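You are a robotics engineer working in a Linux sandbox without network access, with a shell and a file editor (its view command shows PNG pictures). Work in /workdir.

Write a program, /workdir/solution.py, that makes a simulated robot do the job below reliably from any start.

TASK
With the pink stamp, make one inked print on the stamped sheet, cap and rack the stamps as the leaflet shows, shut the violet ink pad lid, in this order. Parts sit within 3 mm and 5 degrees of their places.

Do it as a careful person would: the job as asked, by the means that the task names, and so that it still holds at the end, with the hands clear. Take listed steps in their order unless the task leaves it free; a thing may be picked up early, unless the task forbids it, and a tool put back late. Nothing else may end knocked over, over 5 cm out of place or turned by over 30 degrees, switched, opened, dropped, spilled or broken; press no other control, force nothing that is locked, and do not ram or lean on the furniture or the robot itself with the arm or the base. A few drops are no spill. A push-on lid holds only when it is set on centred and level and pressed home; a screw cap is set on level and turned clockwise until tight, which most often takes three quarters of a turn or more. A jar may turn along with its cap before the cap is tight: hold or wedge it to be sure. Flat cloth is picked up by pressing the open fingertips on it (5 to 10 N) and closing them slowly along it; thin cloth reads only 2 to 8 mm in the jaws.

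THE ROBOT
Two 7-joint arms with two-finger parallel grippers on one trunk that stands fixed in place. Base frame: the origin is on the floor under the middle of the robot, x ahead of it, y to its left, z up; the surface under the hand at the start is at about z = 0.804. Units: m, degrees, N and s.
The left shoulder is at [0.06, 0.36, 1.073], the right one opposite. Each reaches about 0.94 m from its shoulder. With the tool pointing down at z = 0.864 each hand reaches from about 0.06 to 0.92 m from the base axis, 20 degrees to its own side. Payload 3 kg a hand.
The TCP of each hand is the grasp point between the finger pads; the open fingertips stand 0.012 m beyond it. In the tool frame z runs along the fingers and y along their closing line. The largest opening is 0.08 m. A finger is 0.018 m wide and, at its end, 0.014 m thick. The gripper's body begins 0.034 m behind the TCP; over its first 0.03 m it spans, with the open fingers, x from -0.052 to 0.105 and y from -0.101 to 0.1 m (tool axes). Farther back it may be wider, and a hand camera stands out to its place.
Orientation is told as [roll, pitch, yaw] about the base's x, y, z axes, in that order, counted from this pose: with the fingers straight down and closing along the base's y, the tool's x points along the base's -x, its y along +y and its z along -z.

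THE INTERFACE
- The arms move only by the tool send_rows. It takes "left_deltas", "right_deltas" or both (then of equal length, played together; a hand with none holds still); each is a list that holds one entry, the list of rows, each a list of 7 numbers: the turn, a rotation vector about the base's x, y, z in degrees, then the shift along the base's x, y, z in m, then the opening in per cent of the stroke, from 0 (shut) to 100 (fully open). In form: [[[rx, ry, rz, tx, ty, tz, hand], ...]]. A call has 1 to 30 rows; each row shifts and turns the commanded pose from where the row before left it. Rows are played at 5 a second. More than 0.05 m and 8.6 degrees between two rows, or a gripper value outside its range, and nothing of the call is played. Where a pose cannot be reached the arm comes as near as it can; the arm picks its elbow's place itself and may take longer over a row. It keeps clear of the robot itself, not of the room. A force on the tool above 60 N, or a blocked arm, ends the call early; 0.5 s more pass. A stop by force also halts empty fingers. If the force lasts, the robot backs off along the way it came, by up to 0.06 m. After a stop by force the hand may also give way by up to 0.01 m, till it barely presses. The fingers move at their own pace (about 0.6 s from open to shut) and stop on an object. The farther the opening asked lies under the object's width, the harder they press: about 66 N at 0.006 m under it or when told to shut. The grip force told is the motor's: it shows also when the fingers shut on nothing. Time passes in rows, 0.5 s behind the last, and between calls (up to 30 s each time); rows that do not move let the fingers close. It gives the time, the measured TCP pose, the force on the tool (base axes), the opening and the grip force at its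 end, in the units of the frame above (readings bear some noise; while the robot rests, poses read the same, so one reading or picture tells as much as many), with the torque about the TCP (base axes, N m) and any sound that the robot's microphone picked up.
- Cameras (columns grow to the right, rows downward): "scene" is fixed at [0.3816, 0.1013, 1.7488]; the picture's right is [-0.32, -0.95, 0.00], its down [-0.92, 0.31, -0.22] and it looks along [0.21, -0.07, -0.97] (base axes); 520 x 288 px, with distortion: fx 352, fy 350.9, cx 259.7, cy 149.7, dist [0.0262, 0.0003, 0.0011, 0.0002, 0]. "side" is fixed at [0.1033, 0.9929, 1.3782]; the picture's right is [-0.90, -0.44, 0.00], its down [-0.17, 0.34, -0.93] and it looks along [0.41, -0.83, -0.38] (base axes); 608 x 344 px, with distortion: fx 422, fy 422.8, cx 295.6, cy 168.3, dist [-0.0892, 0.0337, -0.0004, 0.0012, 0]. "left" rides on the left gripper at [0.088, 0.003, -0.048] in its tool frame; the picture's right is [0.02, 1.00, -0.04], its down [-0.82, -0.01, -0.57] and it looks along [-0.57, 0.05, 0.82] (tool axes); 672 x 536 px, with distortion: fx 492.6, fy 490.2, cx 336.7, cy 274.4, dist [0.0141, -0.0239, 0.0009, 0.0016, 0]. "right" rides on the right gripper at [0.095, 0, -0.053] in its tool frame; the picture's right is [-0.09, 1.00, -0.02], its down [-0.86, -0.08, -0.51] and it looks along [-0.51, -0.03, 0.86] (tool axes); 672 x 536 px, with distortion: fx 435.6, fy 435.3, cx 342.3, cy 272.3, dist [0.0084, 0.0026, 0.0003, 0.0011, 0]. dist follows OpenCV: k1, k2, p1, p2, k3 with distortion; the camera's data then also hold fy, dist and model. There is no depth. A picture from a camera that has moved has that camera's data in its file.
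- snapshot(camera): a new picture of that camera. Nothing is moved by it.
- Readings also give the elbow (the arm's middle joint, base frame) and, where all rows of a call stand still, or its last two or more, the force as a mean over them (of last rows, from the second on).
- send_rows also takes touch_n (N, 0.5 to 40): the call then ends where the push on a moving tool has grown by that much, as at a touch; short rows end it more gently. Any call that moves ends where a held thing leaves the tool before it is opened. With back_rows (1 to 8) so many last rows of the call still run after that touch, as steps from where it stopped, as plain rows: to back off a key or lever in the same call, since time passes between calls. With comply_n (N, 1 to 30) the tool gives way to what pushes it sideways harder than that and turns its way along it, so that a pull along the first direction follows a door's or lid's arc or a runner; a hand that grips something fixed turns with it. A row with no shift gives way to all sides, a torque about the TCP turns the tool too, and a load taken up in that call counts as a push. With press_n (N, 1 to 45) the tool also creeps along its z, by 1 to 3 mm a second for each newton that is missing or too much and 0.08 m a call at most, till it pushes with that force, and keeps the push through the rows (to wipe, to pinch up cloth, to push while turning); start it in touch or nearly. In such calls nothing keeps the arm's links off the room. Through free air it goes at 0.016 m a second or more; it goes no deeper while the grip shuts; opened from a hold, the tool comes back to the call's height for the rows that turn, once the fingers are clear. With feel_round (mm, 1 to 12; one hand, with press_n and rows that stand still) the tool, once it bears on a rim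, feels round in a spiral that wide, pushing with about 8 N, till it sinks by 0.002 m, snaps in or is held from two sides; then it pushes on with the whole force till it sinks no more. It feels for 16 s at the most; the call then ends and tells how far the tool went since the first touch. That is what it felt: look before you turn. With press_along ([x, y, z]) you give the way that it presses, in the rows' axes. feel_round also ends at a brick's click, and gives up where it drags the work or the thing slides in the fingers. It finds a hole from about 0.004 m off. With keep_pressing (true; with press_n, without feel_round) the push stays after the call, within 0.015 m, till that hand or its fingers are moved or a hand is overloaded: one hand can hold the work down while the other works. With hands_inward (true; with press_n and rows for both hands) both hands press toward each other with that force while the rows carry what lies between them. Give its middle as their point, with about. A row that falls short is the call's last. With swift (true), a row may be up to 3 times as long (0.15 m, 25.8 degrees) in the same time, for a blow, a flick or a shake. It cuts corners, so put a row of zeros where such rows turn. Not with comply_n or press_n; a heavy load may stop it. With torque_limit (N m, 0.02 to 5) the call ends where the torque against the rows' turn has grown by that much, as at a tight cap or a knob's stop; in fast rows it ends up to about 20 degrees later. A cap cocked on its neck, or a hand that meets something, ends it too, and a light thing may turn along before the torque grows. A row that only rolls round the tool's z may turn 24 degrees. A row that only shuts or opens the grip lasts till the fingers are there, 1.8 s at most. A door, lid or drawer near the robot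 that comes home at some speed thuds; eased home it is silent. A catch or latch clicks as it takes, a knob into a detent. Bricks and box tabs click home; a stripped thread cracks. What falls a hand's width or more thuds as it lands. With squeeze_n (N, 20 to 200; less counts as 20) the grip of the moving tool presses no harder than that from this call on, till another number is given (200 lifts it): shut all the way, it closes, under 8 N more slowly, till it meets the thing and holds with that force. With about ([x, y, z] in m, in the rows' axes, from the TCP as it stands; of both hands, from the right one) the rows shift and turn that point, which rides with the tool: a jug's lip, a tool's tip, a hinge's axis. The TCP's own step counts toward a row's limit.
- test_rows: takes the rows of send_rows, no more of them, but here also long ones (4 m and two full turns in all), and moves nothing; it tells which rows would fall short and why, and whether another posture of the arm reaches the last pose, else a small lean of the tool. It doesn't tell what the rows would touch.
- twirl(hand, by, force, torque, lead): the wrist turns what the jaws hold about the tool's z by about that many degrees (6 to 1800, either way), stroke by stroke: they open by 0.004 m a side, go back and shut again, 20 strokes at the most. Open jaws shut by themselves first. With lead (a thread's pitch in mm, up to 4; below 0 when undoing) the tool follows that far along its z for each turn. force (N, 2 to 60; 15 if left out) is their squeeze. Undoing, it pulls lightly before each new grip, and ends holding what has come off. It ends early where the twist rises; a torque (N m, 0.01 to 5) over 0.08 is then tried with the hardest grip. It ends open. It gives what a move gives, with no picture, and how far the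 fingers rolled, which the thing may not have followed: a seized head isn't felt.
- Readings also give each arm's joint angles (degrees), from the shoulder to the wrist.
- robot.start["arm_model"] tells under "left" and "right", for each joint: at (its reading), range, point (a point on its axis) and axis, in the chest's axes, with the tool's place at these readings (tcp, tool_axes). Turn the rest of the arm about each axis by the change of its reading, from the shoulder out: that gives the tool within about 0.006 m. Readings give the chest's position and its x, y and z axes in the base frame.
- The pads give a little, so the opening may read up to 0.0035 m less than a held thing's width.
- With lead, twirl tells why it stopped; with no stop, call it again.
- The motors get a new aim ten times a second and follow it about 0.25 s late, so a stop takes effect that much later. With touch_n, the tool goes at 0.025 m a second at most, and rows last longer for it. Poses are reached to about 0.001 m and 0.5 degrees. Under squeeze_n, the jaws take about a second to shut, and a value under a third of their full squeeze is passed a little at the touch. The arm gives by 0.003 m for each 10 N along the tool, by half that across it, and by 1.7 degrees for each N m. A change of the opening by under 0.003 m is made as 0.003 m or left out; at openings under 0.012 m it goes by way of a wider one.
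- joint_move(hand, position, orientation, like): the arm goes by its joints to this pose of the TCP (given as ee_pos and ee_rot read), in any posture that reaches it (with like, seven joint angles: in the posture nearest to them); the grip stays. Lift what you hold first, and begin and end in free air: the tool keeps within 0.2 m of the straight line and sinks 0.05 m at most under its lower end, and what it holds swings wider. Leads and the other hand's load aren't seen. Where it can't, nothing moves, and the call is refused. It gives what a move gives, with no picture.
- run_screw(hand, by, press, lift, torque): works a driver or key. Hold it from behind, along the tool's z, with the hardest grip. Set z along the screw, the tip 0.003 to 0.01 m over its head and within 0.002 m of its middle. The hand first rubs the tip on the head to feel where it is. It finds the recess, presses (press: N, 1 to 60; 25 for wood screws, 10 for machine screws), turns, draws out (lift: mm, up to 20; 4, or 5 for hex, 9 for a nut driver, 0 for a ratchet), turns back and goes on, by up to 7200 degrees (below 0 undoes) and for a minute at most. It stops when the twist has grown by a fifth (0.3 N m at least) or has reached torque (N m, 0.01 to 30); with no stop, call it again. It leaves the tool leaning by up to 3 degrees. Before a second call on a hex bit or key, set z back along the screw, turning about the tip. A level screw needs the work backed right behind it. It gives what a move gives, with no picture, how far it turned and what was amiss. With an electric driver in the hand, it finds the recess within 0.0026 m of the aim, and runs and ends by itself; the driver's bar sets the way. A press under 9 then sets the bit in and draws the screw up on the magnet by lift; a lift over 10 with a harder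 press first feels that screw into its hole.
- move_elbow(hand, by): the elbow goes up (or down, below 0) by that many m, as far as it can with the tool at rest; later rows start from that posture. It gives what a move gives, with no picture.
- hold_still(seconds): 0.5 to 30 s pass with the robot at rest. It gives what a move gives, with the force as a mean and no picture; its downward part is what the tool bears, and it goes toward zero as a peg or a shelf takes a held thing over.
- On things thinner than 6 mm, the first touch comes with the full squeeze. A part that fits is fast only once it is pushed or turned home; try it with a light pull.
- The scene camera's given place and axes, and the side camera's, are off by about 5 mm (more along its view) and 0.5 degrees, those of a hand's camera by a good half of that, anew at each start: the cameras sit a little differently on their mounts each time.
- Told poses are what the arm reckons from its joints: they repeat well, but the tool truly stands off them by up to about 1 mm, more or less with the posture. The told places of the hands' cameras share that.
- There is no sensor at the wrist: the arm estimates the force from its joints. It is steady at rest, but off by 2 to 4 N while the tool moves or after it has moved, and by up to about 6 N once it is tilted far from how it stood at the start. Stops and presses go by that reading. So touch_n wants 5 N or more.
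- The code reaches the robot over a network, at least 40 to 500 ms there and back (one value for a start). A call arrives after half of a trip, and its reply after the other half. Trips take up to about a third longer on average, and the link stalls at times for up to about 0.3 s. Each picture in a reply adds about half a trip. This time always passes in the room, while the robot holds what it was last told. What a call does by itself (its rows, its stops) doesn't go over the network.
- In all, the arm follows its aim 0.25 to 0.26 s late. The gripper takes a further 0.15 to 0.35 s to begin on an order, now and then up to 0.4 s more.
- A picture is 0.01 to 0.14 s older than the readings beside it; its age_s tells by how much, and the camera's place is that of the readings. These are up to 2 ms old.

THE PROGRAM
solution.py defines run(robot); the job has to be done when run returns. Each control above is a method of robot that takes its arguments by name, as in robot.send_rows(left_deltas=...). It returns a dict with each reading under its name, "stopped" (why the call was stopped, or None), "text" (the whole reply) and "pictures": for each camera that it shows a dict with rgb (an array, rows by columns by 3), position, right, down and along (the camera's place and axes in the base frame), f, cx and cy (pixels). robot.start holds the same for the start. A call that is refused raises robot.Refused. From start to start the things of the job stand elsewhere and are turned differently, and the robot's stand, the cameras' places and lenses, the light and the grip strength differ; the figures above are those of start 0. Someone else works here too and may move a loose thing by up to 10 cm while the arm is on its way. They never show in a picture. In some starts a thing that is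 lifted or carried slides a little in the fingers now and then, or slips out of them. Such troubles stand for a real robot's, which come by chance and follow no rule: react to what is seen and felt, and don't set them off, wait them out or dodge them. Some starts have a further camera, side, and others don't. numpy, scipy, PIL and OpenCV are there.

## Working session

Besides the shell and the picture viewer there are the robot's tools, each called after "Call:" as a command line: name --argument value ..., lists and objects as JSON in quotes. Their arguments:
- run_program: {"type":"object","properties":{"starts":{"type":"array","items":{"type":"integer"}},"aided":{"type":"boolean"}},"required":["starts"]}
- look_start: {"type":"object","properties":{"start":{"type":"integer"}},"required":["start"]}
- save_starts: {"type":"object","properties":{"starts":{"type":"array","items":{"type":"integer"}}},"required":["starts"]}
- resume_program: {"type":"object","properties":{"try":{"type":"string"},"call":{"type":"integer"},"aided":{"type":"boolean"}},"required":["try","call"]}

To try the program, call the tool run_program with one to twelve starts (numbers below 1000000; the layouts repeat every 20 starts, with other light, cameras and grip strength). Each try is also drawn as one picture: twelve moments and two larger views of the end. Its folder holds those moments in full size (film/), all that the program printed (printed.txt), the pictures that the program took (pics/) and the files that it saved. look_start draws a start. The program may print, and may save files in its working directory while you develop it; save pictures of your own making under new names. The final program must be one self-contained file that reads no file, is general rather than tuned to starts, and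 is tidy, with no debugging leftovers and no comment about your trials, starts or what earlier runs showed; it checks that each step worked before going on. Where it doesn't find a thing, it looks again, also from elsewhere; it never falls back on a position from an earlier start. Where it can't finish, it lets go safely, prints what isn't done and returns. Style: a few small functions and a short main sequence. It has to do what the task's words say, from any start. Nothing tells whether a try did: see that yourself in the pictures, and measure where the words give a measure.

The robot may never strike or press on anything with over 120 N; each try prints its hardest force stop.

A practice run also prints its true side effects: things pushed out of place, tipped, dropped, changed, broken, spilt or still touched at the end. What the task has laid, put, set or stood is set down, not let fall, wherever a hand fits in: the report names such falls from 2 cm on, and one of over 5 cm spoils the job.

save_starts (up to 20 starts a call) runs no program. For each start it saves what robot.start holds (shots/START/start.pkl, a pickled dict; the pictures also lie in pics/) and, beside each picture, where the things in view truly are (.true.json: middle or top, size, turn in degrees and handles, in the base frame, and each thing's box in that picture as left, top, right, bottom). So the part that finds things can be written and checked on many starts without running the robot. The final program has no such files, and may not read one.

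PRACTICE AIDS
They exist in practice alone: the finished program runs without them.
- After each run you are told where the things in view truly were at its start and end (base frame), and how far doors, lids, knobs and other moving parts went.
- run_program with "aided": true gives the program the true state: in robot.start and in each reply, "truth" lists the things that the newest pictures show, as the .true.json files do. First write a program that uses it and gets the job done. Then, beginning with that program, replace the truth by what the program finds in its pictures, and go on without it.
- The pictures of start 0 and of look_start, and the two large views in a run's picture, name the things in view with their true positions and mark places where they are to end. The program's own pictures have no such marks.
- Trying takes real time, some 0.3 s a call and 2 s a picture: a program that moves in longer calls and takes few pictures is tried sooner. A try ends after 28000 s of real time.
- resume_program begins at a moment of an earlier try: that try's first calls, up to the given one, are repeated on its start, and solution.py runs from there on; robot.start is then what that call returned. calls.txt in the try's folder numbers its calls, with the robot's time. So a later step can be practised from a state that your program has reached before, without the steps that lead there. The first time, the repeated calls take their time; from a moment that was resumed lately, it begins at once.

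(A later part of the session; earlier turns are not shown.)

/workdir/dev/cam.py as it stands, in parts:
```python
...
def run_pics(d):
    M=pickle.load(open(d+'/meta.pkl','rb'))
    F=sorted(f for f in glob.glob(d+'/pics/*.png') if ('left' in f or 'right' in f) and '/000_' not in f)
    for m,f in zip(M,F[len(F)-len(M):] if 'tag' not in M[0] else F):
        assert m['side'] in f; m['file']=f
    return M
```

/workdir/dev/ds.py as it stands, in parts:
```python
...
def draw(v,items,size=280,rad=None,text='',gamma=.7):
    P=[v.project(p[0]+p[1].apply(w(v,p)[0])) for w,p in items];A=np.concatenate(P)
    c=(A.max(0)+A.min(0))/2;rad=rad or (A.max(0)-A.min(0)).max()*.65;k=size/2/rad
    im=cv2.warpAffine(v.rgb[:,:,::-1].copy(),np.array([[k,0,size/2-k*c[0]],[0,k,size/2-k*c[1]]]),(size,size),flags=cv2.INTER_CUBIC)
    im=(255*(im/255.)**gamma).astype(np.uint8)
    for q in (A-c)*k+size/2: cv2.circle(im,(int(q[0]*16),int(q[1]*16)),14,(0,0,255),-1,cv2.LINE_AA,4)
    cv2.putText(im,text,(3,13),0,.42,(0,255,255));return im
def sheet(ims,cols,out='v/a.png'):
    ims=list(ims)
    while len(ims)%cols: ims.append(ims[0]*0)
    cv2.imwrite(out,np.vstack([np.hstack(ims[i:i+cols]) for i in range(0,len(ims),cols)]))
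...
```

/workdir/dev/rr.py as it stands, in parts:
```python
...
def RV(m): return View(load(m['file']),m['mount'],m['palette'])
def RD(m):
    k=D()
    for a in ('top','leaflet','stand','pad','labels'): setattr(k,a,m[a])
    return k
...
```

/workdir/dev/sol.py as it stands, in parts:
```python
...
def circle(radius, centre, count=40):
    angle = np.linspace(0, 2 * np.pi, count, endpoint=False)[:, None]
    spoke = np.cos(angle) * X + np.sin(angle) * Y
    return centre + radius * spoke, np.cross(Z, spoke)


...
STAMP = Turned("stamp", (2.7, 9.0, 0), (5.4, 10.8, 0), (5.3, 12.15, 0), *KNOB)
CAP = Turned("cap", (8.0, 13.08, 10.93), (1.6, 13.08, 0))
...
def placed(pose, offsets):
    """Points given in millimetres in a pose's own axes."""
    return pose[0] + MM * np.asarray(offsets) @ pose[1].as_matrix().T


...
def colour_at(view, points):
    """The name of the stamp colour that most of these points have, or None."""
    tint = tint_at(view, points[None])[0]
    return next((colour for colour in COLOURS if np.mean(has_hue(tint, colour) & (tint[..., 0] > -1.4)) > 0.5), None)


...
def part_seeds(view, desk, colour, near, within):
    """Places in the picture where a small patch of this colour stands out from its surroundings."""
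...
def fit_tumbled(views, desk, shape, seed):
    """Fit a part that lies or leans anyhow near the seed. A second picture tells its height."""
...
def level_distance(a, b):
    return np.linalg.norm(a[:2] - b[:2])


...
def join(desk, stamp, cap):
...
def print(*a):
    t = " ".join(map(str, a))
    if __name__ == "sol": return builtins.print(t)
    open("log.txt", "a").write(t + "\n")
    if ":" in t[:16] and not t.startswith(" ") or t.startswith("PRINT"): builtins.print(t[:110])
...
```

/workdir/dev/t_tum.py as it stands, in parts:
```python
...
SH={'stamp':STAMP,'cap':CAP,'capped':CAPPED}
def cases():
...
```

```bash
cd /workdir && sed -n 1,420p src/f_job.py
```

```text
# ---------------------------------------------------------------- looking round

# x, y to the hand's own side, distance, pitch, yaw toward the hand's own side
SURVEY = [(0.66, 0.23, 0.42, 5, 0), (0.64, 0.02, 0.32, 0, 55), (0.67, 0.0, 0.28, -18, -10),
          (0.66, 0.02, 0.32, -10, -65), (0.60, 0.04, 0.42, 14, 0)]
SEARCH = [(0.60, 0.04, 0.38, 14, 0), (0.62, 0.23, 0.38, 10, 10), (0.40, 0.10, 0.36, 22, 0),
          (0.44, 0.42, 0.36, 12, 30), (0.72, 0.10, 0.30, 12, -30)]


def wide_view(hand, x, y, distance, pitch, yaw):
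    return hand.look_at(np.array([x, y * hand.sign]), distance, pitch, yaw * hand.sign)


def feel_table(hand, view):
    """The table's height, by touching a bare place with the fingertips."""
    place = find_bare(view, hand.desk, 0.47 * X + 0.05 * hand.sign * Y)
    hand.opening_asked = 0.02
    hand.travel((np.r_[place[:2], NOMINAL_TOP + TIP + 0.03], euler()))
    if not hand.shift(-0.06 * Z, step=2.1 * MM, touch_n=6)["stopped"]:
        raise Trouble("cannot feel the table")
    hand.shift(4 * MM * Z, rest=1)
    hand.shift(-0.03 * Z, step=1.2 * MM, touch_n=6)
    return hand.pose[0][2] - TIP


def survey(desk):
    """Calibrate both hand cameras and find the table, leaflet, stand, pad and sheet."""
    views, points, tops = [], [], []
    for hand in desk.hands:
        own = [wide_view(hand, *where) for where in SURVEY]
        hand.palette = palette_of(own)
        for view in own:
            view.palette = hand.palette
        desk.top = feel_table(hand, own[-1])
        hand.move(hand.over(hand.aim))
        hand.mount, seen = calibrate(own, desk.top)
        views, points, tops = views + own, points + [seen], tops + [desk.top]
    if DEBUG: print("tops", np.round(tops, 4))
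    if np.ptp(tops) > 4 * MM:
        raise Trouble("the hands disagree about the table's height")
    desk.top = np.mean(tops)
    desk.leaflet = leaflet_plane(np.concatenate(points), desk.top)
    desk.stand, desk.labels = search(desk, find_stand, "the stand", views)
    desk.pad = search(desk, find_pad, "the violet pad", views)
    desk.blank = search(desk, find_blank, "the stamped sheet", views)


def search(desk, finder, what, views=()):
    """What the finder makes of the given pictures, or else of new ones from other places."""
    found = finder(views, desk) if views else None
    places = np.roll(SEARCH, -(desk.tries // 2), 0)
    for where, hand in itertools.product(places, sorted(desk.hands, key=lambda hand: abs(hand.aim[0][1]))):
        if found is None:
            found = finder([wide_view(hand, *where)], desk)
    return need(found, what)


def locate(desk, part):
    """The pose of a loose part: as last seen, or else as found by looking round."""
    def finder(views, desk):
        for other in itertools.product((STAMP, CAP), COLOURS):
            if not desk.tries and other != part and other not in desk.parts and not desk.holder(other):
                if pose := find_part(views[0], desk, *other, fallen_too=False):
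                    desk.parts[other] = pose
        return find_part(views[0], desk, *part)

    if part not in desk.parts:
        desk.parts[part] = search(desk, finder, f"the {part[1]} {part[0].name}")
    return desk.parts[part]


# ---------------------------------------------------------------- picking up and putting down

def lean_for(hand, *places):
    """How far the tool has to lean outward to reach all these places."""
    return np.clip((max(map(hand.distance, places)) - UPRIGHT_REACH) / 0.0032, 0, 14)


def inspect(hand, part):
    """Look closely at a loose part. Returns the picture; raises Trouble if the part is not as last seen."""
    before = locate(hand.desk, part)
    view = hand.look_at(before[0], 0.19, -lean_for(hand, before[0]), hand.heading(before[0]))
    del hand.desk.parts[part]
    pose = need(find_part(view, hand.desk, *part, before[0], 0.15), f"the {part[1]} {part[0].name} where it was")
    hand.desk.parts[part] = pose
    if level_distance(pose[0], before[0]) > 0.015 or pose[1].apply(Z) @ before[1].apply(Z) < 0.8:
        raise Trouble(f"the {part[1]} {part[0].name} lies differently now")
    return view


def drag_clear(hand, shape, pose):
    """Press the shut fingers on a hemmed-in part and draw it toward the open table."""
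    thickest = placed(pose, -5 * Z) if is_fallen(pose) and shape is not CAP else pose[0]
    hand.move(hand.over(hand.aim), step=0.015)
    hand.opening_asked = 0
    hand.travel((thickest + (shape.depth(pose[1]) + TIP + 0.03) * Z, euler(0, -lean_for(hand, thickest))))
    hand.shift(-0.038 * Z, step=2 * MM, touch_n=6)
    if hand.pose[0][2] - TIP < thickest[2] + shape.depth(pose[1]) + 4 * MM:
        hand.shift(0.035 * unit((hand.desk.inboard(0) - 0.05 * X - thickest) * [1, 1, 0]), step=2.5 * MM, press_n=6)


def close_on(hand, part, grasp):
    """Come down on a part, making sure on the way that it is still there, and lift it."""
    desk, shape = hand.desk, part[0]
    pose = desk.parts.pop(part)
    hand.opening_asked = 0.038
    hand.travel((grasp[0] + 0.045 * Z, grasp[1]))
    hand.move((grasp[0] + 0.02 * Z, grasp[1]), step=5 * MM, rest=1, touch_n=9)
    view = hand.look()
    now, support = fit([view], shape, pose, np.diag([2, 2, 0.3]) * MM)
    if DEBUG: show("near", view, shape, now, support)
    if support < (0.36 if is_fallen(pose) else 0.5):
        raise Trouble(f"the {part[1]} {shape.name} is no longer under the hand")
    place = grasp[0] + (now[0] - pose[0]) * [1, 1, 0]
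    hand.move((place + 0.015 * Z, grasp[1]), (place, grasp[1]), step=3 * MM, rest=1, touch_n=9)
    if np.linalg.norm(hand.pose[0] - place) > 3 * MM:
        drag_clear(hand, shape, now)
        raise Trouble("the fingers met something on their way down")
    hand.grip(0, squeeze_n=GENTLE)
    hand.load = part
    hand.hold = hand.pose[1].inv().apply(now[0] - hand.pose[0]) * [1, 0, 1], hand.pose[1].inv() * now[1]
    hand.move(hand.over(hand.aim), step=0.015, rest=1)


def pick(hand, part, *destinations):
    """Take a standing stamp by its knob or a cap by its wall, leaning enough to reach the destinations."""
    desk, shape = hand.desk, part[0]
    view = inspect(hand, part)
    place = desk.parts[part][0]
    lean = lean_for(hand, place, *destinations)
    rot = euler(0, -lean, free_yaw(view, desk, place, hand.heading(place)))
    if shape is CAP:
        grasp = np.r_[place[:2], desk.top + (6 + 0.12 * lean) * MM] + rot.apply(8 * MM * Z)
    else:
        grasp = np.r_[place[:2], desk.top + 2 * shape.half - MM] + rot.apply(MM * Z)
    if DEBUG: print("pick", hand.side, part[1], shape.name, place.round(4), rot.as_euler("xyz", degrees=True).round())
    close_on(hand, part, (grasp, rot))
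    hand.gauge()


def put_down(hand, rot=None):
    """Set the load on a bare place that both hands reach: on its end, or with the hand turned as given."""
    desk, part = hand.desk, hand.load
    near = desk.inboard(0) - 0.04 * X
    place = find_bare(hand.look_at(near, 0.17, 10), desk, near)
    if rot is None:
        with suppress(Trouble):
            hand.gauge()
        axis = hand.hold[1].apply(Z)
        rot = euler() if is_fallen(hand.hold) else Rot.align_vectors([Z], [axis * np.sign(axis[2])])[0]
    turned = rot * hand.hold[1]
    middle = place + part[0].depth(turned) * Z
    hand.travel((middle + 0.016 * Z - rot.apply(hand.hold[0]), rot))
    hand.shift(-0.0155 * Z, step=1.5 * MM, touch_n=7)
    hand.release()
    desk.parts[part] = middle, turned


def stand_up(hand, part):
    """Carry a fallen part to a clear place, take it there at a slant and tip it onto its end."""
    desk, shape = hand.desk, part[0]
    for lean, final_lean in ((0, 0), (-35, 52)):
        inspect(hand, part)
        pose = desk.parts[part]
        held_at = pose[0] if shape is CAP else placed(pose, (shape.half / MM - 2 + lean / 10) * Z)
        yaw = np.degrees(np.arctan2(*-pose[1].apply(Z)[1::-1]))         # with the part's top toward the camera
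        reverse = 180 * (abs(yaw - hand.heading(held_at)) > 90 and not lean)
        if DEBUG: print("stand_up", hand.side, part[1], shape.name, held_at.round(4), pose[1].apply(Z).round(2), round(yaw), reverse)
        yaw -= np.sign(yaw) * reverse
        if lean_for(hand, held_at) > 6 or hits_leaflet(desk, held_at, yaw):
            drag_clear(hand, shape, pose)
            raise Trouble(f"the {part[1]} {shape.name} lay too far out")
        rot = euler(0, lean, yaw)
        grasp = held_at + rot.apply(5 * MM * Z)
        grasp[2] = max(grasp[2], ground(desk, pose[0])[2] + TIP + (1.5 - lean / 15) * MM)
        close_on(hand, part, (grasp, rot))
        put_down(hand, euler(0, final_lean, hand.sign * (75 - reverse)))


def bring_in_reach(hand, part):
    """See to it that a loose part stands on its end where this hand can take it."""
    pose = locate(hand.desk, part)
    if is_fallen(pose):
        helper = min(hand.desk.hands, key=lambda h: (lean_for(h, pose[0]) // 6, bool(h.load), h.distance(pose[0])))
        if helper.load:
            put_down(helper)
        stand_up(helper, part)
    elif hand.distance(pose[0]) > max(LEANING_REACH - 0.015, hand.other.distance(pose[0])):
        if hand.other.load:
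            put_down(hand.other)
        pick(hand.other, part)
        put_down(hand.other)


def fetch(hand, part, *destinations):
    """Get the part into this hand, from wherever it is."""
    if hand.load == part and hand.holds_straight:
        return
    if hand.other.load == part:
        put_down(hand.other)
    if hand.load:
        put_down(hand)
    bring_in_reach(hand, part)
    pick(hand, part, *[place for place in destinations if hand.distance(place) < LEANING_REACH + 0.01])


# ---------------------------------------------------------------- the print

def dab(hand, place, force):
    """Press the held stamp flat on a surface, in one stroke."""
    rot = euler(yaw=hand.heading(place))
    hand.travel(hand.carrying(place + 0.01 * Z, rot))
    hand.gauge()
    hand.move(hand.carrying(place + 4 * MM * Z, rot), step=3 * MM, rest=2)
    unloaded = hand.force[2]
    for depth in (6.5, 1.2, 1.2, 1.2, 1.2, 1.2, 1.2):
        if hand.force[2] - unloaded < force:
            hand.shift(-depth * MM * Z, step=0.8 * MM, rest=2)
            if DEBUG: print("   dab", (hand.force[2] - unloaded).round(1), ((hand.load_end - place) * 1e3).round(1))
    pressed = hand.force[2] - unloaded
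    hand.shift(0.02 * Z, step=4 * MM)
    if pressed < force / 2:
        raise Trouble("the stamp did not meet the surface")


def hover(hand, place):
    """Hold the load over a place and take a picture of both."""
    hand.travel(hand.over(hand.carrying(place, euler(yaw=hand.heading(place)))))
    return hand.gauge()


def ink_share(view, place):
    """The share of a stamp-sized patch of paper that is darker than the paper round it."""
    light = tint_at(view, level_grid(place[:2] - 0.013, place[:2] + 0.013, 0.4 * MM, place[2]))[0][..., 0]
    return np.mean(light < cv2.morphologyEx(light, cv2.MORPH_CLOSE, np.ones((13, 13))) - 0.15)


def shows_print(hand):
    place = hand.desk.blank
    hand.travel(hand.over((place, euler(yaw=hand.heading(place)))), 0.01)
    share = ink_share(hand.look(), place)
    if DEBUG: print("PRINT", share.round(3))
    return share > 0.02


def ink_stamp(hand):
    desk = hand.desk
    view = hover(hand, placed(desk.pad, -30 * Y))
    pad, support = fit([view], PAD, desk.pad, np.diag([2, 2, 0.5]) * MM, [2 * Z])
    if DEBUG: show("pad", view, PAD, pad, support)
    if support < 0.35:
        desk.pad = search(desk, find_pad, "the violet pad")
        raise Trouble("the pad was not where it had been")
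    dab(hand, placed(pad, -30 * Y + Z), 12)


def make_print(desk):
    hand = desk.nearest_hand(desk.pad[0], desk.blank)
    if desk.sheet_touched and shows_print(hand):
        return
    if not hand.load:
        bring_in_reach(hand.other, (CAP, "pink"))
    fetch(hand, (STAMP, "pink"), desk.pad[0], desk.blank, hole_for(desk, "pink"))
    ink_stamp(hand)
    for _ in range(3):
        patch = level_grid(desk.blank[:2] - 0.018, desk.blank[:2] + 0.018, MM, desk.top)
        if paper_and_ink([hover(hand, desk.blank)], patch)[0].mean() > 0.97:
            break
        desk.blank = search(desk, find_blank, "the stamped sheet", [hand.look_at(desk.blank, 0.3)])
    desk.sheet_touched = True
    dab(hand, desk.blank, min(12 + 4 * desk.tries, 20))     # a harder press turns a tilted stamp flat
    if not shows_print(hand):
        raise Trouble("the stamp left no print")


# ---------------------------------------------------------------- capping and racking

def hole_for(desk, colour):
    return placed(desk.stand, HOLES[desk.labels.index(colour)])


def lower_into(hand, mouth, find_mouth):
    """Lower the load into an upward mouth, lining the two up in the same pictures."""
    rot, bias = euler(yaw=hand.heading(mouth)), np.zeros(3)
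    mouth = find_mouth(hover(hand, mouth))
    for _ in range(5):
        for height in (9, 7):
            hand.reach(hand.carrying(mouth + height * MM * Z - bias, rot), within=1.5 * MM)
            mouth = find_mouth(hand.gauge())
        hand.creep(mouth - bias, -Z)
        hand.shift(-0.015 * Z, step=MM, touch_n=6)
        if DEBUG: print("   lowered", ((hand.load_end + bias - mouth) * 1e3).round(2))
        if (hand.load_end + bias - mouth)[2] < -3 * MM:
            return
        view = hand.gauge()                     # resting on the rim: both are at one height, which fixes the depth
        mouth, sight = find_mouth(view), hand.load_end - view.pos
        bias = sight * (mouth - hand.load_end)[2] / sight[2]
        if DEBUG: print("   on rim", (bias * 1e3).round(2), ((hand.load_end + bias - mouth) * 1e3).round(2))
        hand.shift(6 * MM * Z)
    raise Trouble("the stamp keeps catching on the rim")


def press_home(hand, sound):
    """Press harder and harder till the catch is heard, then ease off."""
    holders = [holder for holder in hand.desk.hands if holder.load]
    for holder in holders:
        holder.wait(squeeze_n=FIRM)
    for force in (12, 20, 30, 42):
        if sound not in hand.desk.heard:
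            hand.wait(6, press_n=force)
    hand.wait(4, press_n=5)
    for holder in holders:
        holder.wait(squeeze_n=GENTLE)
    return sound in hand.desk.heard


def misalignment(stamp_hand, cap_hand):
    """From the die to the cap's mouth; each camera measures across its own line of sight."""
    views = stamp_hand.gauge(), cap_hand.gauge()
    gaps = np.array([lower_end(CAP, cap_hand.fit_load(views[0])) - stamp_hand.load_end,
                     cap_hand.load_end - lower_end(STAMP, stamp_hand.fit_load(views[1]))])
    across = [unit(np.cross(Y, cap_hand.load_end - view.pos)) for view in views]
    return np.linalg.solve([*across, Y], [across[0] @ gaps[0], across[1] @ gaps[1], gaps[:, 1].mean()])


def face_each_other(hand, twist, place):
    """Turn the hand level so that its load points at the other hand, with its end at this place."""
    side = hand.sign * Y
    level = euler(-90 * hand.sign)
    pose = hand.carrying(place, euler(pitch=twist) * level)
    hand.reach((pose[0] + 0.12 * side, euler(-30 * hand.sign)), (pose[0] + 0.08 * side, level),
               (pose[0] + 0.05 * side, pose[1]), pose)


def turn_down(hand):
    """Draw a level hand back to its own side and point it down again."""
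    if hand.aim[1].apply(Z)[2] < 0.5:
        place = hand.aim[0] + 0.07 * hand.sign * Y
        hand.reach((place, hand.aim[1]), (place + 0.04 * hand.sign * Y, euler(-70 * hand.sign)),
                   (place + 0.08 * hand.sign * Y, euler()), within=0.02)


def cap_in_the_air(stamp_hand, cap_hand):
    """Press the stamp into the cap that the other hand holds."""
    desk = stamp_hand.desk
    meeting, toward = desk.inboard(-0.03) + 0.16 * Z, cap_hand.sign * Y
    stamp_hand.park()
    face_each_other(cap_hand, 90, meeting)
    face_each_other(stamp_hand, 0, meeting - 0.019 * toward)
    for _ in range(8):
        gap = misalignment(stamp_hand, cap_hand)
        if DEBUG: print("   gap", (gap * 1e3).round(2))
        apart = cap_hand.load_end - stamp_hand.load_end - gap
        stamp_hand.creep(stamp_hand.load_end + gap, toward)
        stamp_hand.shift(0.017 * toward, step=MM, touch_n=7)
        depth = (stamp_hand.load_end + apart - cap_hand.load_end) @ toward
        if DEBUG: print("   pushed", round(depth * 1e3, 1), desk.reading[cap_hand.side + "_ft_force"])
        if (depth > 2.5 * MM or "snap" in desk.heard) and press_home(stamp_hand, "snap"):
            return
        stamp_hand.shift((-0.018 - depth) * toward, step=0.005, rest=2)
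    raise Trouble("the cap does not click on")


def cap_on_the_table(hand, cap):
    """Press the stamp into a cap that lies with its mouth up."""
    def find_mouth(view):
        pose = need(find_part(view, hand.desk, *cap, place, 0.02, False), "the cap where it was")
        return pose[0] + (CAP.half + 0.4 * MM) * Z

    inspect(hand, cap)
    place = hand.desk.parts.pop(cap)[0]
    lower_into(hand, place, find_mouth)
    if not press_home(hand, "snap"):
        raise Trouble("the cap does not click on")


def join(desk, stamp, cap):
    hole = hole_for(desk, stamp[1])
    hand = desk.holder(stamp) or desk.holder(cap) and desk.holder(cap).other or min(desk.hands, key=lambda hand: max(
        hand.distance(hole), hand.distance(locate(desk, stamp)[0]), hand.other.distance(locate(desk, cap)[0])))
    mouth_up = not desk.holder(cap) and locate(desk, cap)[1].apply(Z)[2] < -0.7
    if not desk.holder(cap):
        bring_in_reach(hand if mouth_up else hand.other, cap)
    fetch(hand, stamp, hole)
    if mouth_up:
        cap_on_the_table(hand, cap)
    else:
        fetch(hand.other, cap)
        fetch(hand, stamp, hole)
        cap_in_the_air(hand, hand.other)


def cap_stamp(desk, colour):
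    stamp, cap = (STAMP, colour), (CAP, colour)
    if "snap" not in desk.heard:
        join(desk, stamp, cap)
    if hand := desk.holder(stamp):
        hand.load, hand.hold = (CAPPED, colour), (placed(hand.hold, -1.3 * Z), hand.hold[1])
    if desk.holder(cap):
        desk.holder(cap).release()


def track_stand(desk, view):
    pose, support = fit([view], STAND, desk.stand, np.diag([2, 2, 1]) * MM, [1.5 * Z])
    if DEBUG: show("stand", view, STAND, pose, support)
    if support < 0.35:
        desk.stand, desk.labels = search(desk, find_stand, "the stand")
        raise Trouble("the stand was not where it had been")
    desk.stand = pose


def is_racked(hand, colour):
    """Look whether the capped stamp stands upright in its hole."""
    desk, hole = hand.desk, hole_for(hand.desk, colour)
    view = hand.look_at(hole, 0.17, -lean_for(hand, hole), hand.heading(hole))
    track_stand(desk, view)
    seat = hole_for(desk, colour) + (CAPPED.half - 8.4 * MM) * Z
    pose, support = fit([view], CAPPED, (seat, euler()), np.diag([1, 1, 0.5]) * MM, [2 * X, 2 * Y])
```

```bash
cd /workdir && sed -n 420,600p src/f_job.py; cat dev/build.py dev/chaos.py dev/t_tum.py dev/sub.py dev/rr.py
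```

```text
    pose, support = fit([view], CAPPED, (seat, euler()), np.diag([1, 1, 0.5]) * MM, [2 * X, 2 * Y])
    if DEBUG: show("racked %s %.1f" % (((pose[0] - seat) * 1e3).round(1), np.degrees(pose[1].magnitude())), view, CAPPED, pose, support)
    return support > 0.45 and level_distance(pose[0], seat) < 2.5 * MM and pose[1].magnitude() < np.radians(5)


def rack_stamp(desk, colour):
    def find_mouth(view):
        track_stand(desk, view)
        return hole_for(desk, colour)

    part, hole = (CAPPED, colour), hole_for(desk, colour)
    hand = desk.holder(part)
    if not hand and is_racked(desk.nearest_hand(hole), colour):
        return
    if hand and (hand.distance(hole) - UPRIGHT_REACH) / 0.0032 > 4 + np.degrees(hand.hold[1].apply(Z)[0]):
        put_down(hand)
    hand = desk.holder(part) or desk.nearest_hand(hole)
    fetch(hand, part, hole)
    lower_into(hand, hole, find_mouth)
    hand.release()
    if not is_racked(hand, colour):
        raise Trouble(f"the {colour} stamp does not stand in its hole")


# ---------------------------------------------------------------- the lid

def felt_is_covered(view, desk):
    """Whether the lid's pale top shows where the dark felt lies."""
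    tint = tint_at(view, placed(desk.pad, circle(9, 4 * Z - 26 * Y)[0])[None])[0]
    if DEBUG: print("   felt", np.percentile(tint[0], [10, 90], 0).round(2).tolist())
    return np.mean((tint[..., 0] > -1.1) & (tint[..., 2] > -0.4)) > 0.7


def watch_lid(hand, before):
    """Look at the pad from two sides; returns how far its lid stands open now."""
    desk, (hinge, rot) = hand.desk, hand.desk.pad
    yaw = (rot * euler(yaw=90)).as_euler("xyz", degrees=True)[2]
    views = [hand.look_at(hinge, 0.23, -5, 0.6 * yaw + turn) for turn in (-30, 30)]
    covered = all(felt_is_covered(view, desk) for view in views)
    angles = np.arange(0, 25, 10) if covered else np.arange(25, np.clip(before + 30, 100, 180), 10)
    lid, support = best_fit(views, LID, [(hinge, rot * euler(180 - angle)) for angle in angles],
                            rot.apply(np.diag([3, 7, 0.3]) * MM), [2 * Z, rot.apply(4 * X)])
    if DEBUG: show("lid", views[0], LID, lid, support), show("lid", views[1], LID, lid, support)
    if support < (0.4 if covered else 0.55):
        desk.pad = search(desk, find_pad, "the violet pad", views)
        raise Trouble("the pad was not where it had been")
    yaw, _, raised = (lid[1] * euler(-90)).as_euler("ZYX", degrees=True)
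    desk.pad = lid[0], euler(yaw=yaw)
    return 90 - raised


def on_lid(desk, angle, point, lean, corner):
    """The hand's pose that puts a corner of its fingertips on a point of the lid (both in mm)."""
    rot = desk.pad[1] * euler(lean) * euler(yaw=90)
    return placed((desk.pad[0], desk.pad[1] * euler(180 - angle)), point) - rot.apply([corner * MM, 0, -TIP]), rot


def lift_lid(hand, angle):
    """Pinch the lid's side wall and swing it up as far as the hand can turn along with it."""
    offset = min(192 - angle, 66)               # from the lid's turn to the hand's lean
    last = 180 - offset - (26 if offset < 45 else 36)
    depth = 3 + 4 * np.sin(np.radians(2 * offset))

    def pinching(angle, height=-depth):
        return on_lid(hand.desk, angle, [43.7, 45, height], 180 - angle - offset, 8)

    hand.opening_asked = 0.016
    hand.travel(pinching(angle, 9))
    hand.move(pinching(angle), step=2.5 * MM, touch_n=8)
    hand.grip(0, squeeze_n=GENTLE)
    hand.move(*map(pinching, np.linspace(angle, last, 14)), touch_n=15)
    hand.grip(0.016)
    hand.move(pinching(last, 9), step=0.006)


def tip_lid(hand, angle):
    """Bear lightly on the upright lid's edge, which pins the pad, and lead it over while easing off."""
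    def bearing(angle, radius):
        return on_lid(hand.desk, angle, [0, radius, -4], 0, -2)

    hand.opening_asked = 0
    hand.travel(bearing(angle, 65))
    hand.move(bearing(angle, 56), step=0.7 * MM, touch_n=5)
    edge = np.clip((hand.pose[0] - bearing(angle, 0)[0])[2] / MM / np.sin(np.radians(angle)), 57.5, 61)
    if DEBUG: print("   edge", edge.round(1))
    hand.move(*(bearing(a, edge - np.interp(a, (68, 84), (0, 1.8))) for a in np.linspace(angle, 60, 12)),
              step=2.5 * MM, touch_n=20)
    hand.shift(0.02 * Z, step=0.01)


def press_lid(hand, angle):
    """Push the sloping lid down with shut fingertips, and press it till it clicks."""
    arc = [on_lid(hand.desk, a, [0, 48, -4.5], 0, -7) for a in np.linspace(angle + 15, 12, 18)]
    hand.opening_asked = 0
    hand.travel(arc[0])
    hand.move(*arc, touch_n=20)
    if DEBUG: print("   arc end", (hand.pose[0][2] - TIP - hand.desk.top).round(4), hand.force)
    hand.shift(-0.015 * Z, step=1.5 * MM, touch_n=8)
    if DEBUG: print("   lid touch", (hand.pose[0][2] - TIP - hand.desk.top).round(4))
    if 2.5 * MM < hand.pose[0][2] - TIP - hand.desk.top - HINGE_HEIGHT < 15 * MM:
        press_home(hand, "click")
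    hand.shift(0.04 * Z, step=0.01)


def shut_lid(desk):
    hand, angle = desk.nearest_hand(desk.pad[0]), 180
    desk.headroom = 82 * MM                     # clears the raised lid
    for _ in range(8):
        angle = watch_lid(hand, angle)
        if DEBUG: print("lid", round(angle, 1), desk.pad[0].round(4))
        if angle < 15 and "click" in desk.heard:
            return
        (lift_lid if angle > 100 else tip_lid if angle > 68 else press_lid)(hand, angle)
    raise Trouble("the lid does not shut")


# ---------------------------------------------------------------- the job

def get_ready(desk):
    """Bring both hands to rest, pointing down and clear of the things on the table."""
    for hand in sorted(desk.hands, key=lambda hand: bool(hand.load)):
        if desk.tries:
            hand.wait(4)
            hand.aim = hand.pose
        turn_down(hand)
        hand.move(hand.over(hand.aim), step=0.015)


def clear_hands(desk):
    for hand in desk.hands:
        if hand.load:
            put_down(hand)
    for hand in desk.hands:
        hand.park()


def attempt(desk, step, *arguments):
    """Do a step, anew when something goes wrong, with empty hands if that recurs. Returns whether it got done."""
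    desk.heard, troubles = "", []
    for desk.tries in range(15):
        try:
            get_ready(desk)
            if desk.tries > 1 and troubles[-1] == troubles[-2]:
                clear_hands(desk)
            step(desk, *arguments)
            return True
        except (Trouble, desk.robot.Refused) as trouble:
            troubles.append(f"{step.__name__}: {trouble}")
            print(troubles[-1])
    return False


def run(robot):
    desk = Desk(robot)
    steps = [(survey,), (make_print,)]
    steps += [(step, colour) for colour in COLOURS for step in (cap_stamp, rack_stamp)]
    steps += [(shut_lid,)] + [(rack_stamp, colour) for colour in COLOURS]      # a last look at the stand
    while steps and attempt(desk, *steps[0]):
        steps.pop(0)
    attempt(desk, clear_hands)
    for step, *arguments in steps:
        print("not done:", step.__name__, *arguments)
import glob,sys
open(sys.argv[1] if len(sys.argv)>1 else '/workdir/dev/sol.py','w').write(''.join(open(f).read() for f in sorted(glob.glob('/workdir/src/*.py'))))


_send = Hand.send
_chaos = np.random.default_rng()
_state = {"n": 0}
def _chaotic(self, steps, **options):
    if self.load and not options and not self.desk.tries and np.linalg.norm(np.array(steps)[:, 3:], axis=1).sum() > 0.04 and _chaos.random() < CHAOS:
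        k = int(_chaos.integers(1, len(steps) + 1))
        _send(self, steps[:k])
        print("DROP:", self.side, self.load[1], self.load[0].name, (self.pose[0] - self.desk.top * Z).round(3))
        for o in (self.opening / 0.0008 + 12, 0):
            self.desk.robot.send_rows(**{self.side + "_deltas": [[[0, 0, 0, 0, 0, 0, o]] * 2]})
        return _send(self, np.zeros((1, 6)))
    return _send(self, steps, **options)
Hand.send = _chaotic
from rr import *
import sol,re
sol.DEBUG=False
from multiprocessing import Pool
cv2.setNumThreads(1)
SH={'stamp':STAMP,'cap':CAP,'capped':CAPPED}
def cases():
    C=[]
    for run in sorted(glob.glob('runs/019*')+glob.glob('runs/02[1378]*')):
        looks=[];fresh=False
        for l in open(run+'/log.txt'):
            if 'lost what' in l: looks=[];fresh=True
            if l.startswith('pick'): fresh=False
            if l.startswith('      look'): looks.append(int(l.split()[1]))
            if l.startswith('stand_up') and fresh:
                w=l.split();p,a=[np.array(x.split(),float) for x in re.findall(r'\[(.*?)\]',l)]
                C+=[(run,[i],w[2],w[3],p-a*.014*(w[3]!='cap')) for i in looks[-4:]];fresh=False
    for run,c,p,idx in (('runs/028_start139','cream',(0.689,0.028,0.81),(69,70,71,72)),('runs/028_start141','pink',(0.6375,0.025,0.817),(13,14,15)),('runs/028_start141','pink',(0.62,0.021,0.818),(17,19,20,21,22,23,24,25)),('runs/028_start125','pink',(0.715,-0.07,0.815),(14,15,16))):
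        C+=[(run,[i],c,'stamp',np.array(p)) for i in idx]+[(run,[idx[0],idx[2]],c,'stamp',np.array(p))]
    return C
def one(c):
    run,idx,col,sh,p=c;M=run_pics(run);V=[RV(M[i]) for i in idx];d=RD(M[idx[0]]);v=V[0];q=v.project(p)
    if not(20<q[0]<650 and 20<q[1]<516): return None
    t=time.time();F=[fit_tumbled(V,d,SH[sh],s) for s in part_seeds(v,d,col,np.zeros(3),2.)];t=time.time()-t
    R=ranked(F,v,col,0);good=[f for f in F if level_distance(f[0][0],p)<.012];bad=[f for f in R if level_distance(f[0][0],p)>=.012]
    g=max(good,key=lambda f:f[1]) if good else ((p,euler()),0)
    txt='%s %s %.2f%s/%.2f'%(run[-3:],idx,g[1],'' if any(r[1]==g[1] for r in R) else 'X',bad[0][1] if bad else 0)
    return draw(v,[(SH[sh],g[0])],165,text=txt),txt,t
if __name__=='__main__':
    R=[r for r in Pool(2).map(one,cases()) if r]
    sheet([r[0] for r in R],9);print(len(R),np.mean([r[2] for r in R]))
def sub(f,*pairs):
    s=open('/workdir/src/'+f).read()
    for a,b in pairs:
        assert a in s,(f,a); s=s.replace(a,b)
    open('/workdir/src/'+f,'w').write(s)
def between(f,a,b,new):
    s=open('/workdir/src/'+f).read();i=s.index(a);j=s.index(b,i) if b else len(s)
    open('/workdir/src/'+f,'w').write(s[:i]+new+s[j:])
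import sys,glob,time;sys.path[:0]=['/workdir/dev']
from ds import *
def RV(m): return View(load(m['file']),m['mount'],m['palette'])
def RD(m):
    k=D()
    for a in ('top','leaflet','stand','pad','labels'): setattr(k,a,m[a])
    return k
def crop(v,p,rad,size=380,gamma=.7,text=''):
    c=v.project(np.array(p,float));k=size/2/rad
    im=cv2.warpAffine(v.rgb[:,:,::-1].copy(),np.array([[-k,0,size/2+k*c[0]],[0,-k,size/2+k*c[1]]]),(size,size),flags=cv2.INTER_CUBIC)
    im=(255*(im/255.)**gamma).astype(np.uint8);cv2.putText(im,text,(3,13),0,.42,(0,255,255));return im
if __name__=='__main__':
    ims=[]
    for a in sys.argv[2:]:
        if not a.isdigit(): M=run_pics(glob.glob('/workdir/runs/'+a)[0]);continue
        im=cv2.imread(M[int(a)]['file'])[::-1,::-1];im=(255*(im/255.)**.7).astype(np.uint8)
        im=cv2.resize(im,None,fx=float(sys.argv[1]),fy=float(sys.argv[1]),interpolation=cv2.INTER_AREA);cv2.putText(im,a,(3,13),0,.5,(0,255,255));ims.append(im)
    h=max(i.shape[0] for i in ims);w=max(i.shape[1] for i in ims)
    sheet([np.pad(i,((0,h-i.shape[0]),(0,w-i.shape[1]),(0,0))) for i in ims],min(len(ims),max(1,1500//w)))
```

```bash
cd /workdir; diff dev/src_v2/d_find.py src/d_find.py; ls runs | tail -30
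```

```text
91,95c91,107
< def fit_resting(view, desk, shape, seed, fallen):
<     """Fit a part that rests near the seed, on its end or fallen over."""
<     rots = [euler(0, 90 if shape is CAP else 96, yaw) for yaw in range(0, 360, 30)] if fallen else [euler()]
<     guesses = [(ground(desk, seed) + shape.depth(rot) * Z, rot) for rot in rots]
<     return best_fit([view], shape, guesses, np.diag([4, 4, 0.7]) * MM, np.diag([2, 2, 12])[:3 * fallen])
---
> def fit_upright(view, desk, shape, seed):
>     return fit([view], shape, (ground(desk, seed) + shape.half * Z, euler()), np.diag([4, 4, 0.7]) * MM)
> 
> 
> def fit_tumbled(views, desk, shape, seed):
>     """Fit a part that lies or leans anyhow near the seed. A second picture tells its height."""
>     rots = [euler(), euler(180)] + [euler(0, tilt, yaw) for tilt in (25, 55, 80, 98, 120) for yaw in range(0, 360, 20)]
>     around, guesses = level_grid(np.full(2, -0.012), np.full(2, 0.013), 2 * MM, 0).reshape(-1, 3), []
>     for rot in rots:
>         sight = seed - views[0].pos
>         middle = seed + sight * (ground(desk, seed)[2] + shape.depth(rot) - seed[2]) / sight[2]
>         points, tangents = (rot.apply(column[::2]) for column in shape(views[0], (middle, rot)))
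>         support = edge_support(views[0], middle + around[:, None] + points, tangents, 1).mean(1)
>         guesses.append(((middle + around[support.argmax()], rot), support.max() * len(points) ** 0.3))
>     guesses = [pose for pose, _ in sorted(guesses, key=lambda guess: -guess[1])[:5]]
>     shifts = [1.5 * MM * X, 1.5 * MM * Y, (8 if len(views) > 1 else 1) * MM * unit(sight)]
>     return best_fit(views, shape, guesses, shifts, 6 * np.eye(3))
101a114,119
> def is_tidy(desk, shape, pose):
>     """Whether a part stands level on the table itself, a stamp on its die."""
>     upward = pose[1].apply(Z)[2]
>     return (abs(upward) if shape is CAP else upward) > 0.97 and abs(pose[0][2] - shape.half - desk.top) < 4 * MM
> 
> 
109,125c127,141
< def mimics_cap(view, desk, seed):
<     """Whether this is a label or a stamp's foot, both of which look much like a cap."""
<     as_stamp, as_cap = (fit_resting(view, desk, shape, seed, False)[1] for shape in (STAMP, CAP))
<     return as_stamp > max(SURE, as_cap - 0.28) or covers(desk.stand, (-70, -32), (70, 32), seed) and as_cap < 0.75
< 
< 
< def find_part(view, desk, shape, colour, near=np.zeros(3), within=2.0, fallen_too=True):
<     """The pose of a loose part of this shape and colour, or None."""
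<     seeds = part_seeds(view, desk, colour, near, within)
<     seeds = [seed for seed in seeds if shape is not CAP or not mimics_cap(view, desk, seed)]
<     for fallen in (False, True)[:1 + fallen_too]:
<         fits = [fit_resting(view, desk, shape, seed, fallen) for seed in seeds]
<         if DEBUG: print("   seed", colour, shape.name, fallen, sorted(round(float(f[1]), 2) for f in fits)[::-1])
<         for pose, support in sorted(fits, key=lambda found: -found[1]):
<             if support > SURE - 0.08 * fallen and colour_at(view, placed(pose, circle(5, 0 * Z)[0])) == colour:
<                 if DEBUG and fallen: show("found", view, shape, pose, support)
<                 return (pose[0], euler(180)) if shape is CAP and not fallen and gapes(view, pose) else pose
---
> def ranked(fits, view, colour, least):
>     """Those of the fits that have enough edge support and the right colour, the best first."""
>     if DEBUG: print("   seed", colour, sorted(round(float(f[1]), 2) for f in fits)[::-1])
>     return [(pose, support) for pose, support in sorted(fits, key=lambda found: -found[1])
>             if support > least and colour_at(view, placed(pose, circle(5, 0 * Z)[0])) == colour]
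> 
> 
> def find_standing(view, desk, shape, colour, near=np.zeros(3), within=2.0):
>     """The pose of a part of this shape and colour that stands on the table, or None."""
>     fits = [fit_upright(view, desk, shape, seed) for seed in part_seeds(view, desk, colour, near, within)]
>     for pose, support in ranked(fits, view, colour, SURE):
>         if shape is CAP and fit_upright(view, desk, STAMP, pose[0])[1] > max(SURE, support - 0.28):
>             continue                            # a stamp's foot looks much like a cap
>         if is_tidy(desk, shape, pose):
>             return (pose[0], euler(180)) if shape is CAP and gapes(view, pose) else pose
126a143,149
> 
> 
> def find_tumbled(views, desk, shape, colour, least, near=np.zeros(3), within=2.0):
>     """Poses in which a part of this shape and colour may lie, the likeliest first."""
>     fits = [fit_tumbled(views, desk, shape, seed) for seed in part_seeds(views[0], desk, colour, near, within)]
>     if DEBUG and fits: [show("tumbled", view, shape, *max(fits, key=lambda f: f[1])) for view in views]
>     return [pose for pose, _ in ranked(fits, views[0], colour, least)]
019_start106
019_start107
019_start108
019_start109
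019_start110
020_start105
021_start111
021_start112
021_start113
021_start114
022_start111
023_start115
023_start116
023_start117
023_start118
024_start116
025_start116
026_start116
027_start119
027_start120
027_start121
027_start122
027_start123
027_start124
028_start125
028_start126
028_start127
028_start128
028_start139
028_start141
```

```bash
cd /workdir && python dev/build.py && cat > dev/t_tum2.py <<'E'
from t_tum import *
def ev(V,sh,f): return (f[1]-0.3)*np.mean([len(sh(v,f[0])[0]) for v in V])
def two(c):
    run,idx,col,sh,p=c;M=run_pics(run);V=[RV(M[i]) for i in idx];d=RD(M[idx[0]]);v=V[0];out=[]
    for s in part_seeds(v,d,col,np.zeros(3),2.):
        f=fit_tumbled(V,d,SH[sh],s)
        good=level_distance(f[0][0],p)<.014
        if f[1]<0.4 and not good: continue
        rs=CAP if sh!='cap' else STAMP
        r=fit_tumbled(V,d,rs,s)
        cs=''.join((colour_at(v,placed(f[0],circle(rad,0*Z)[0])) or '-')[0] for rad in (5,9))
        out.append((good,draw(v,[(SH[sh],f[0])],150,text='%s%s %.2f %d/%d %s'%(col[0],'*'*(len(V)>1),f[1],ev(V,SH[sh],f),ev(V,rs,r),cs))))
    return out
if __name__=='__main__':
    R=sum(Pool(2).map(two,cases()),[])
    G=[r[1] for r in R if r[0]];B=[r[1] for r in R if not r[0]]
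    print(len(G),len(B))
    sheet(G,10);import shutil;shutil.copy('v/a.png','v/b.png');sheet(B,10)
E
cd /workdir && time python dev/t_tum2.py
```

```text
60 115
real	1m31.105s
user	2m57.250s
sys	0m1.631s
```

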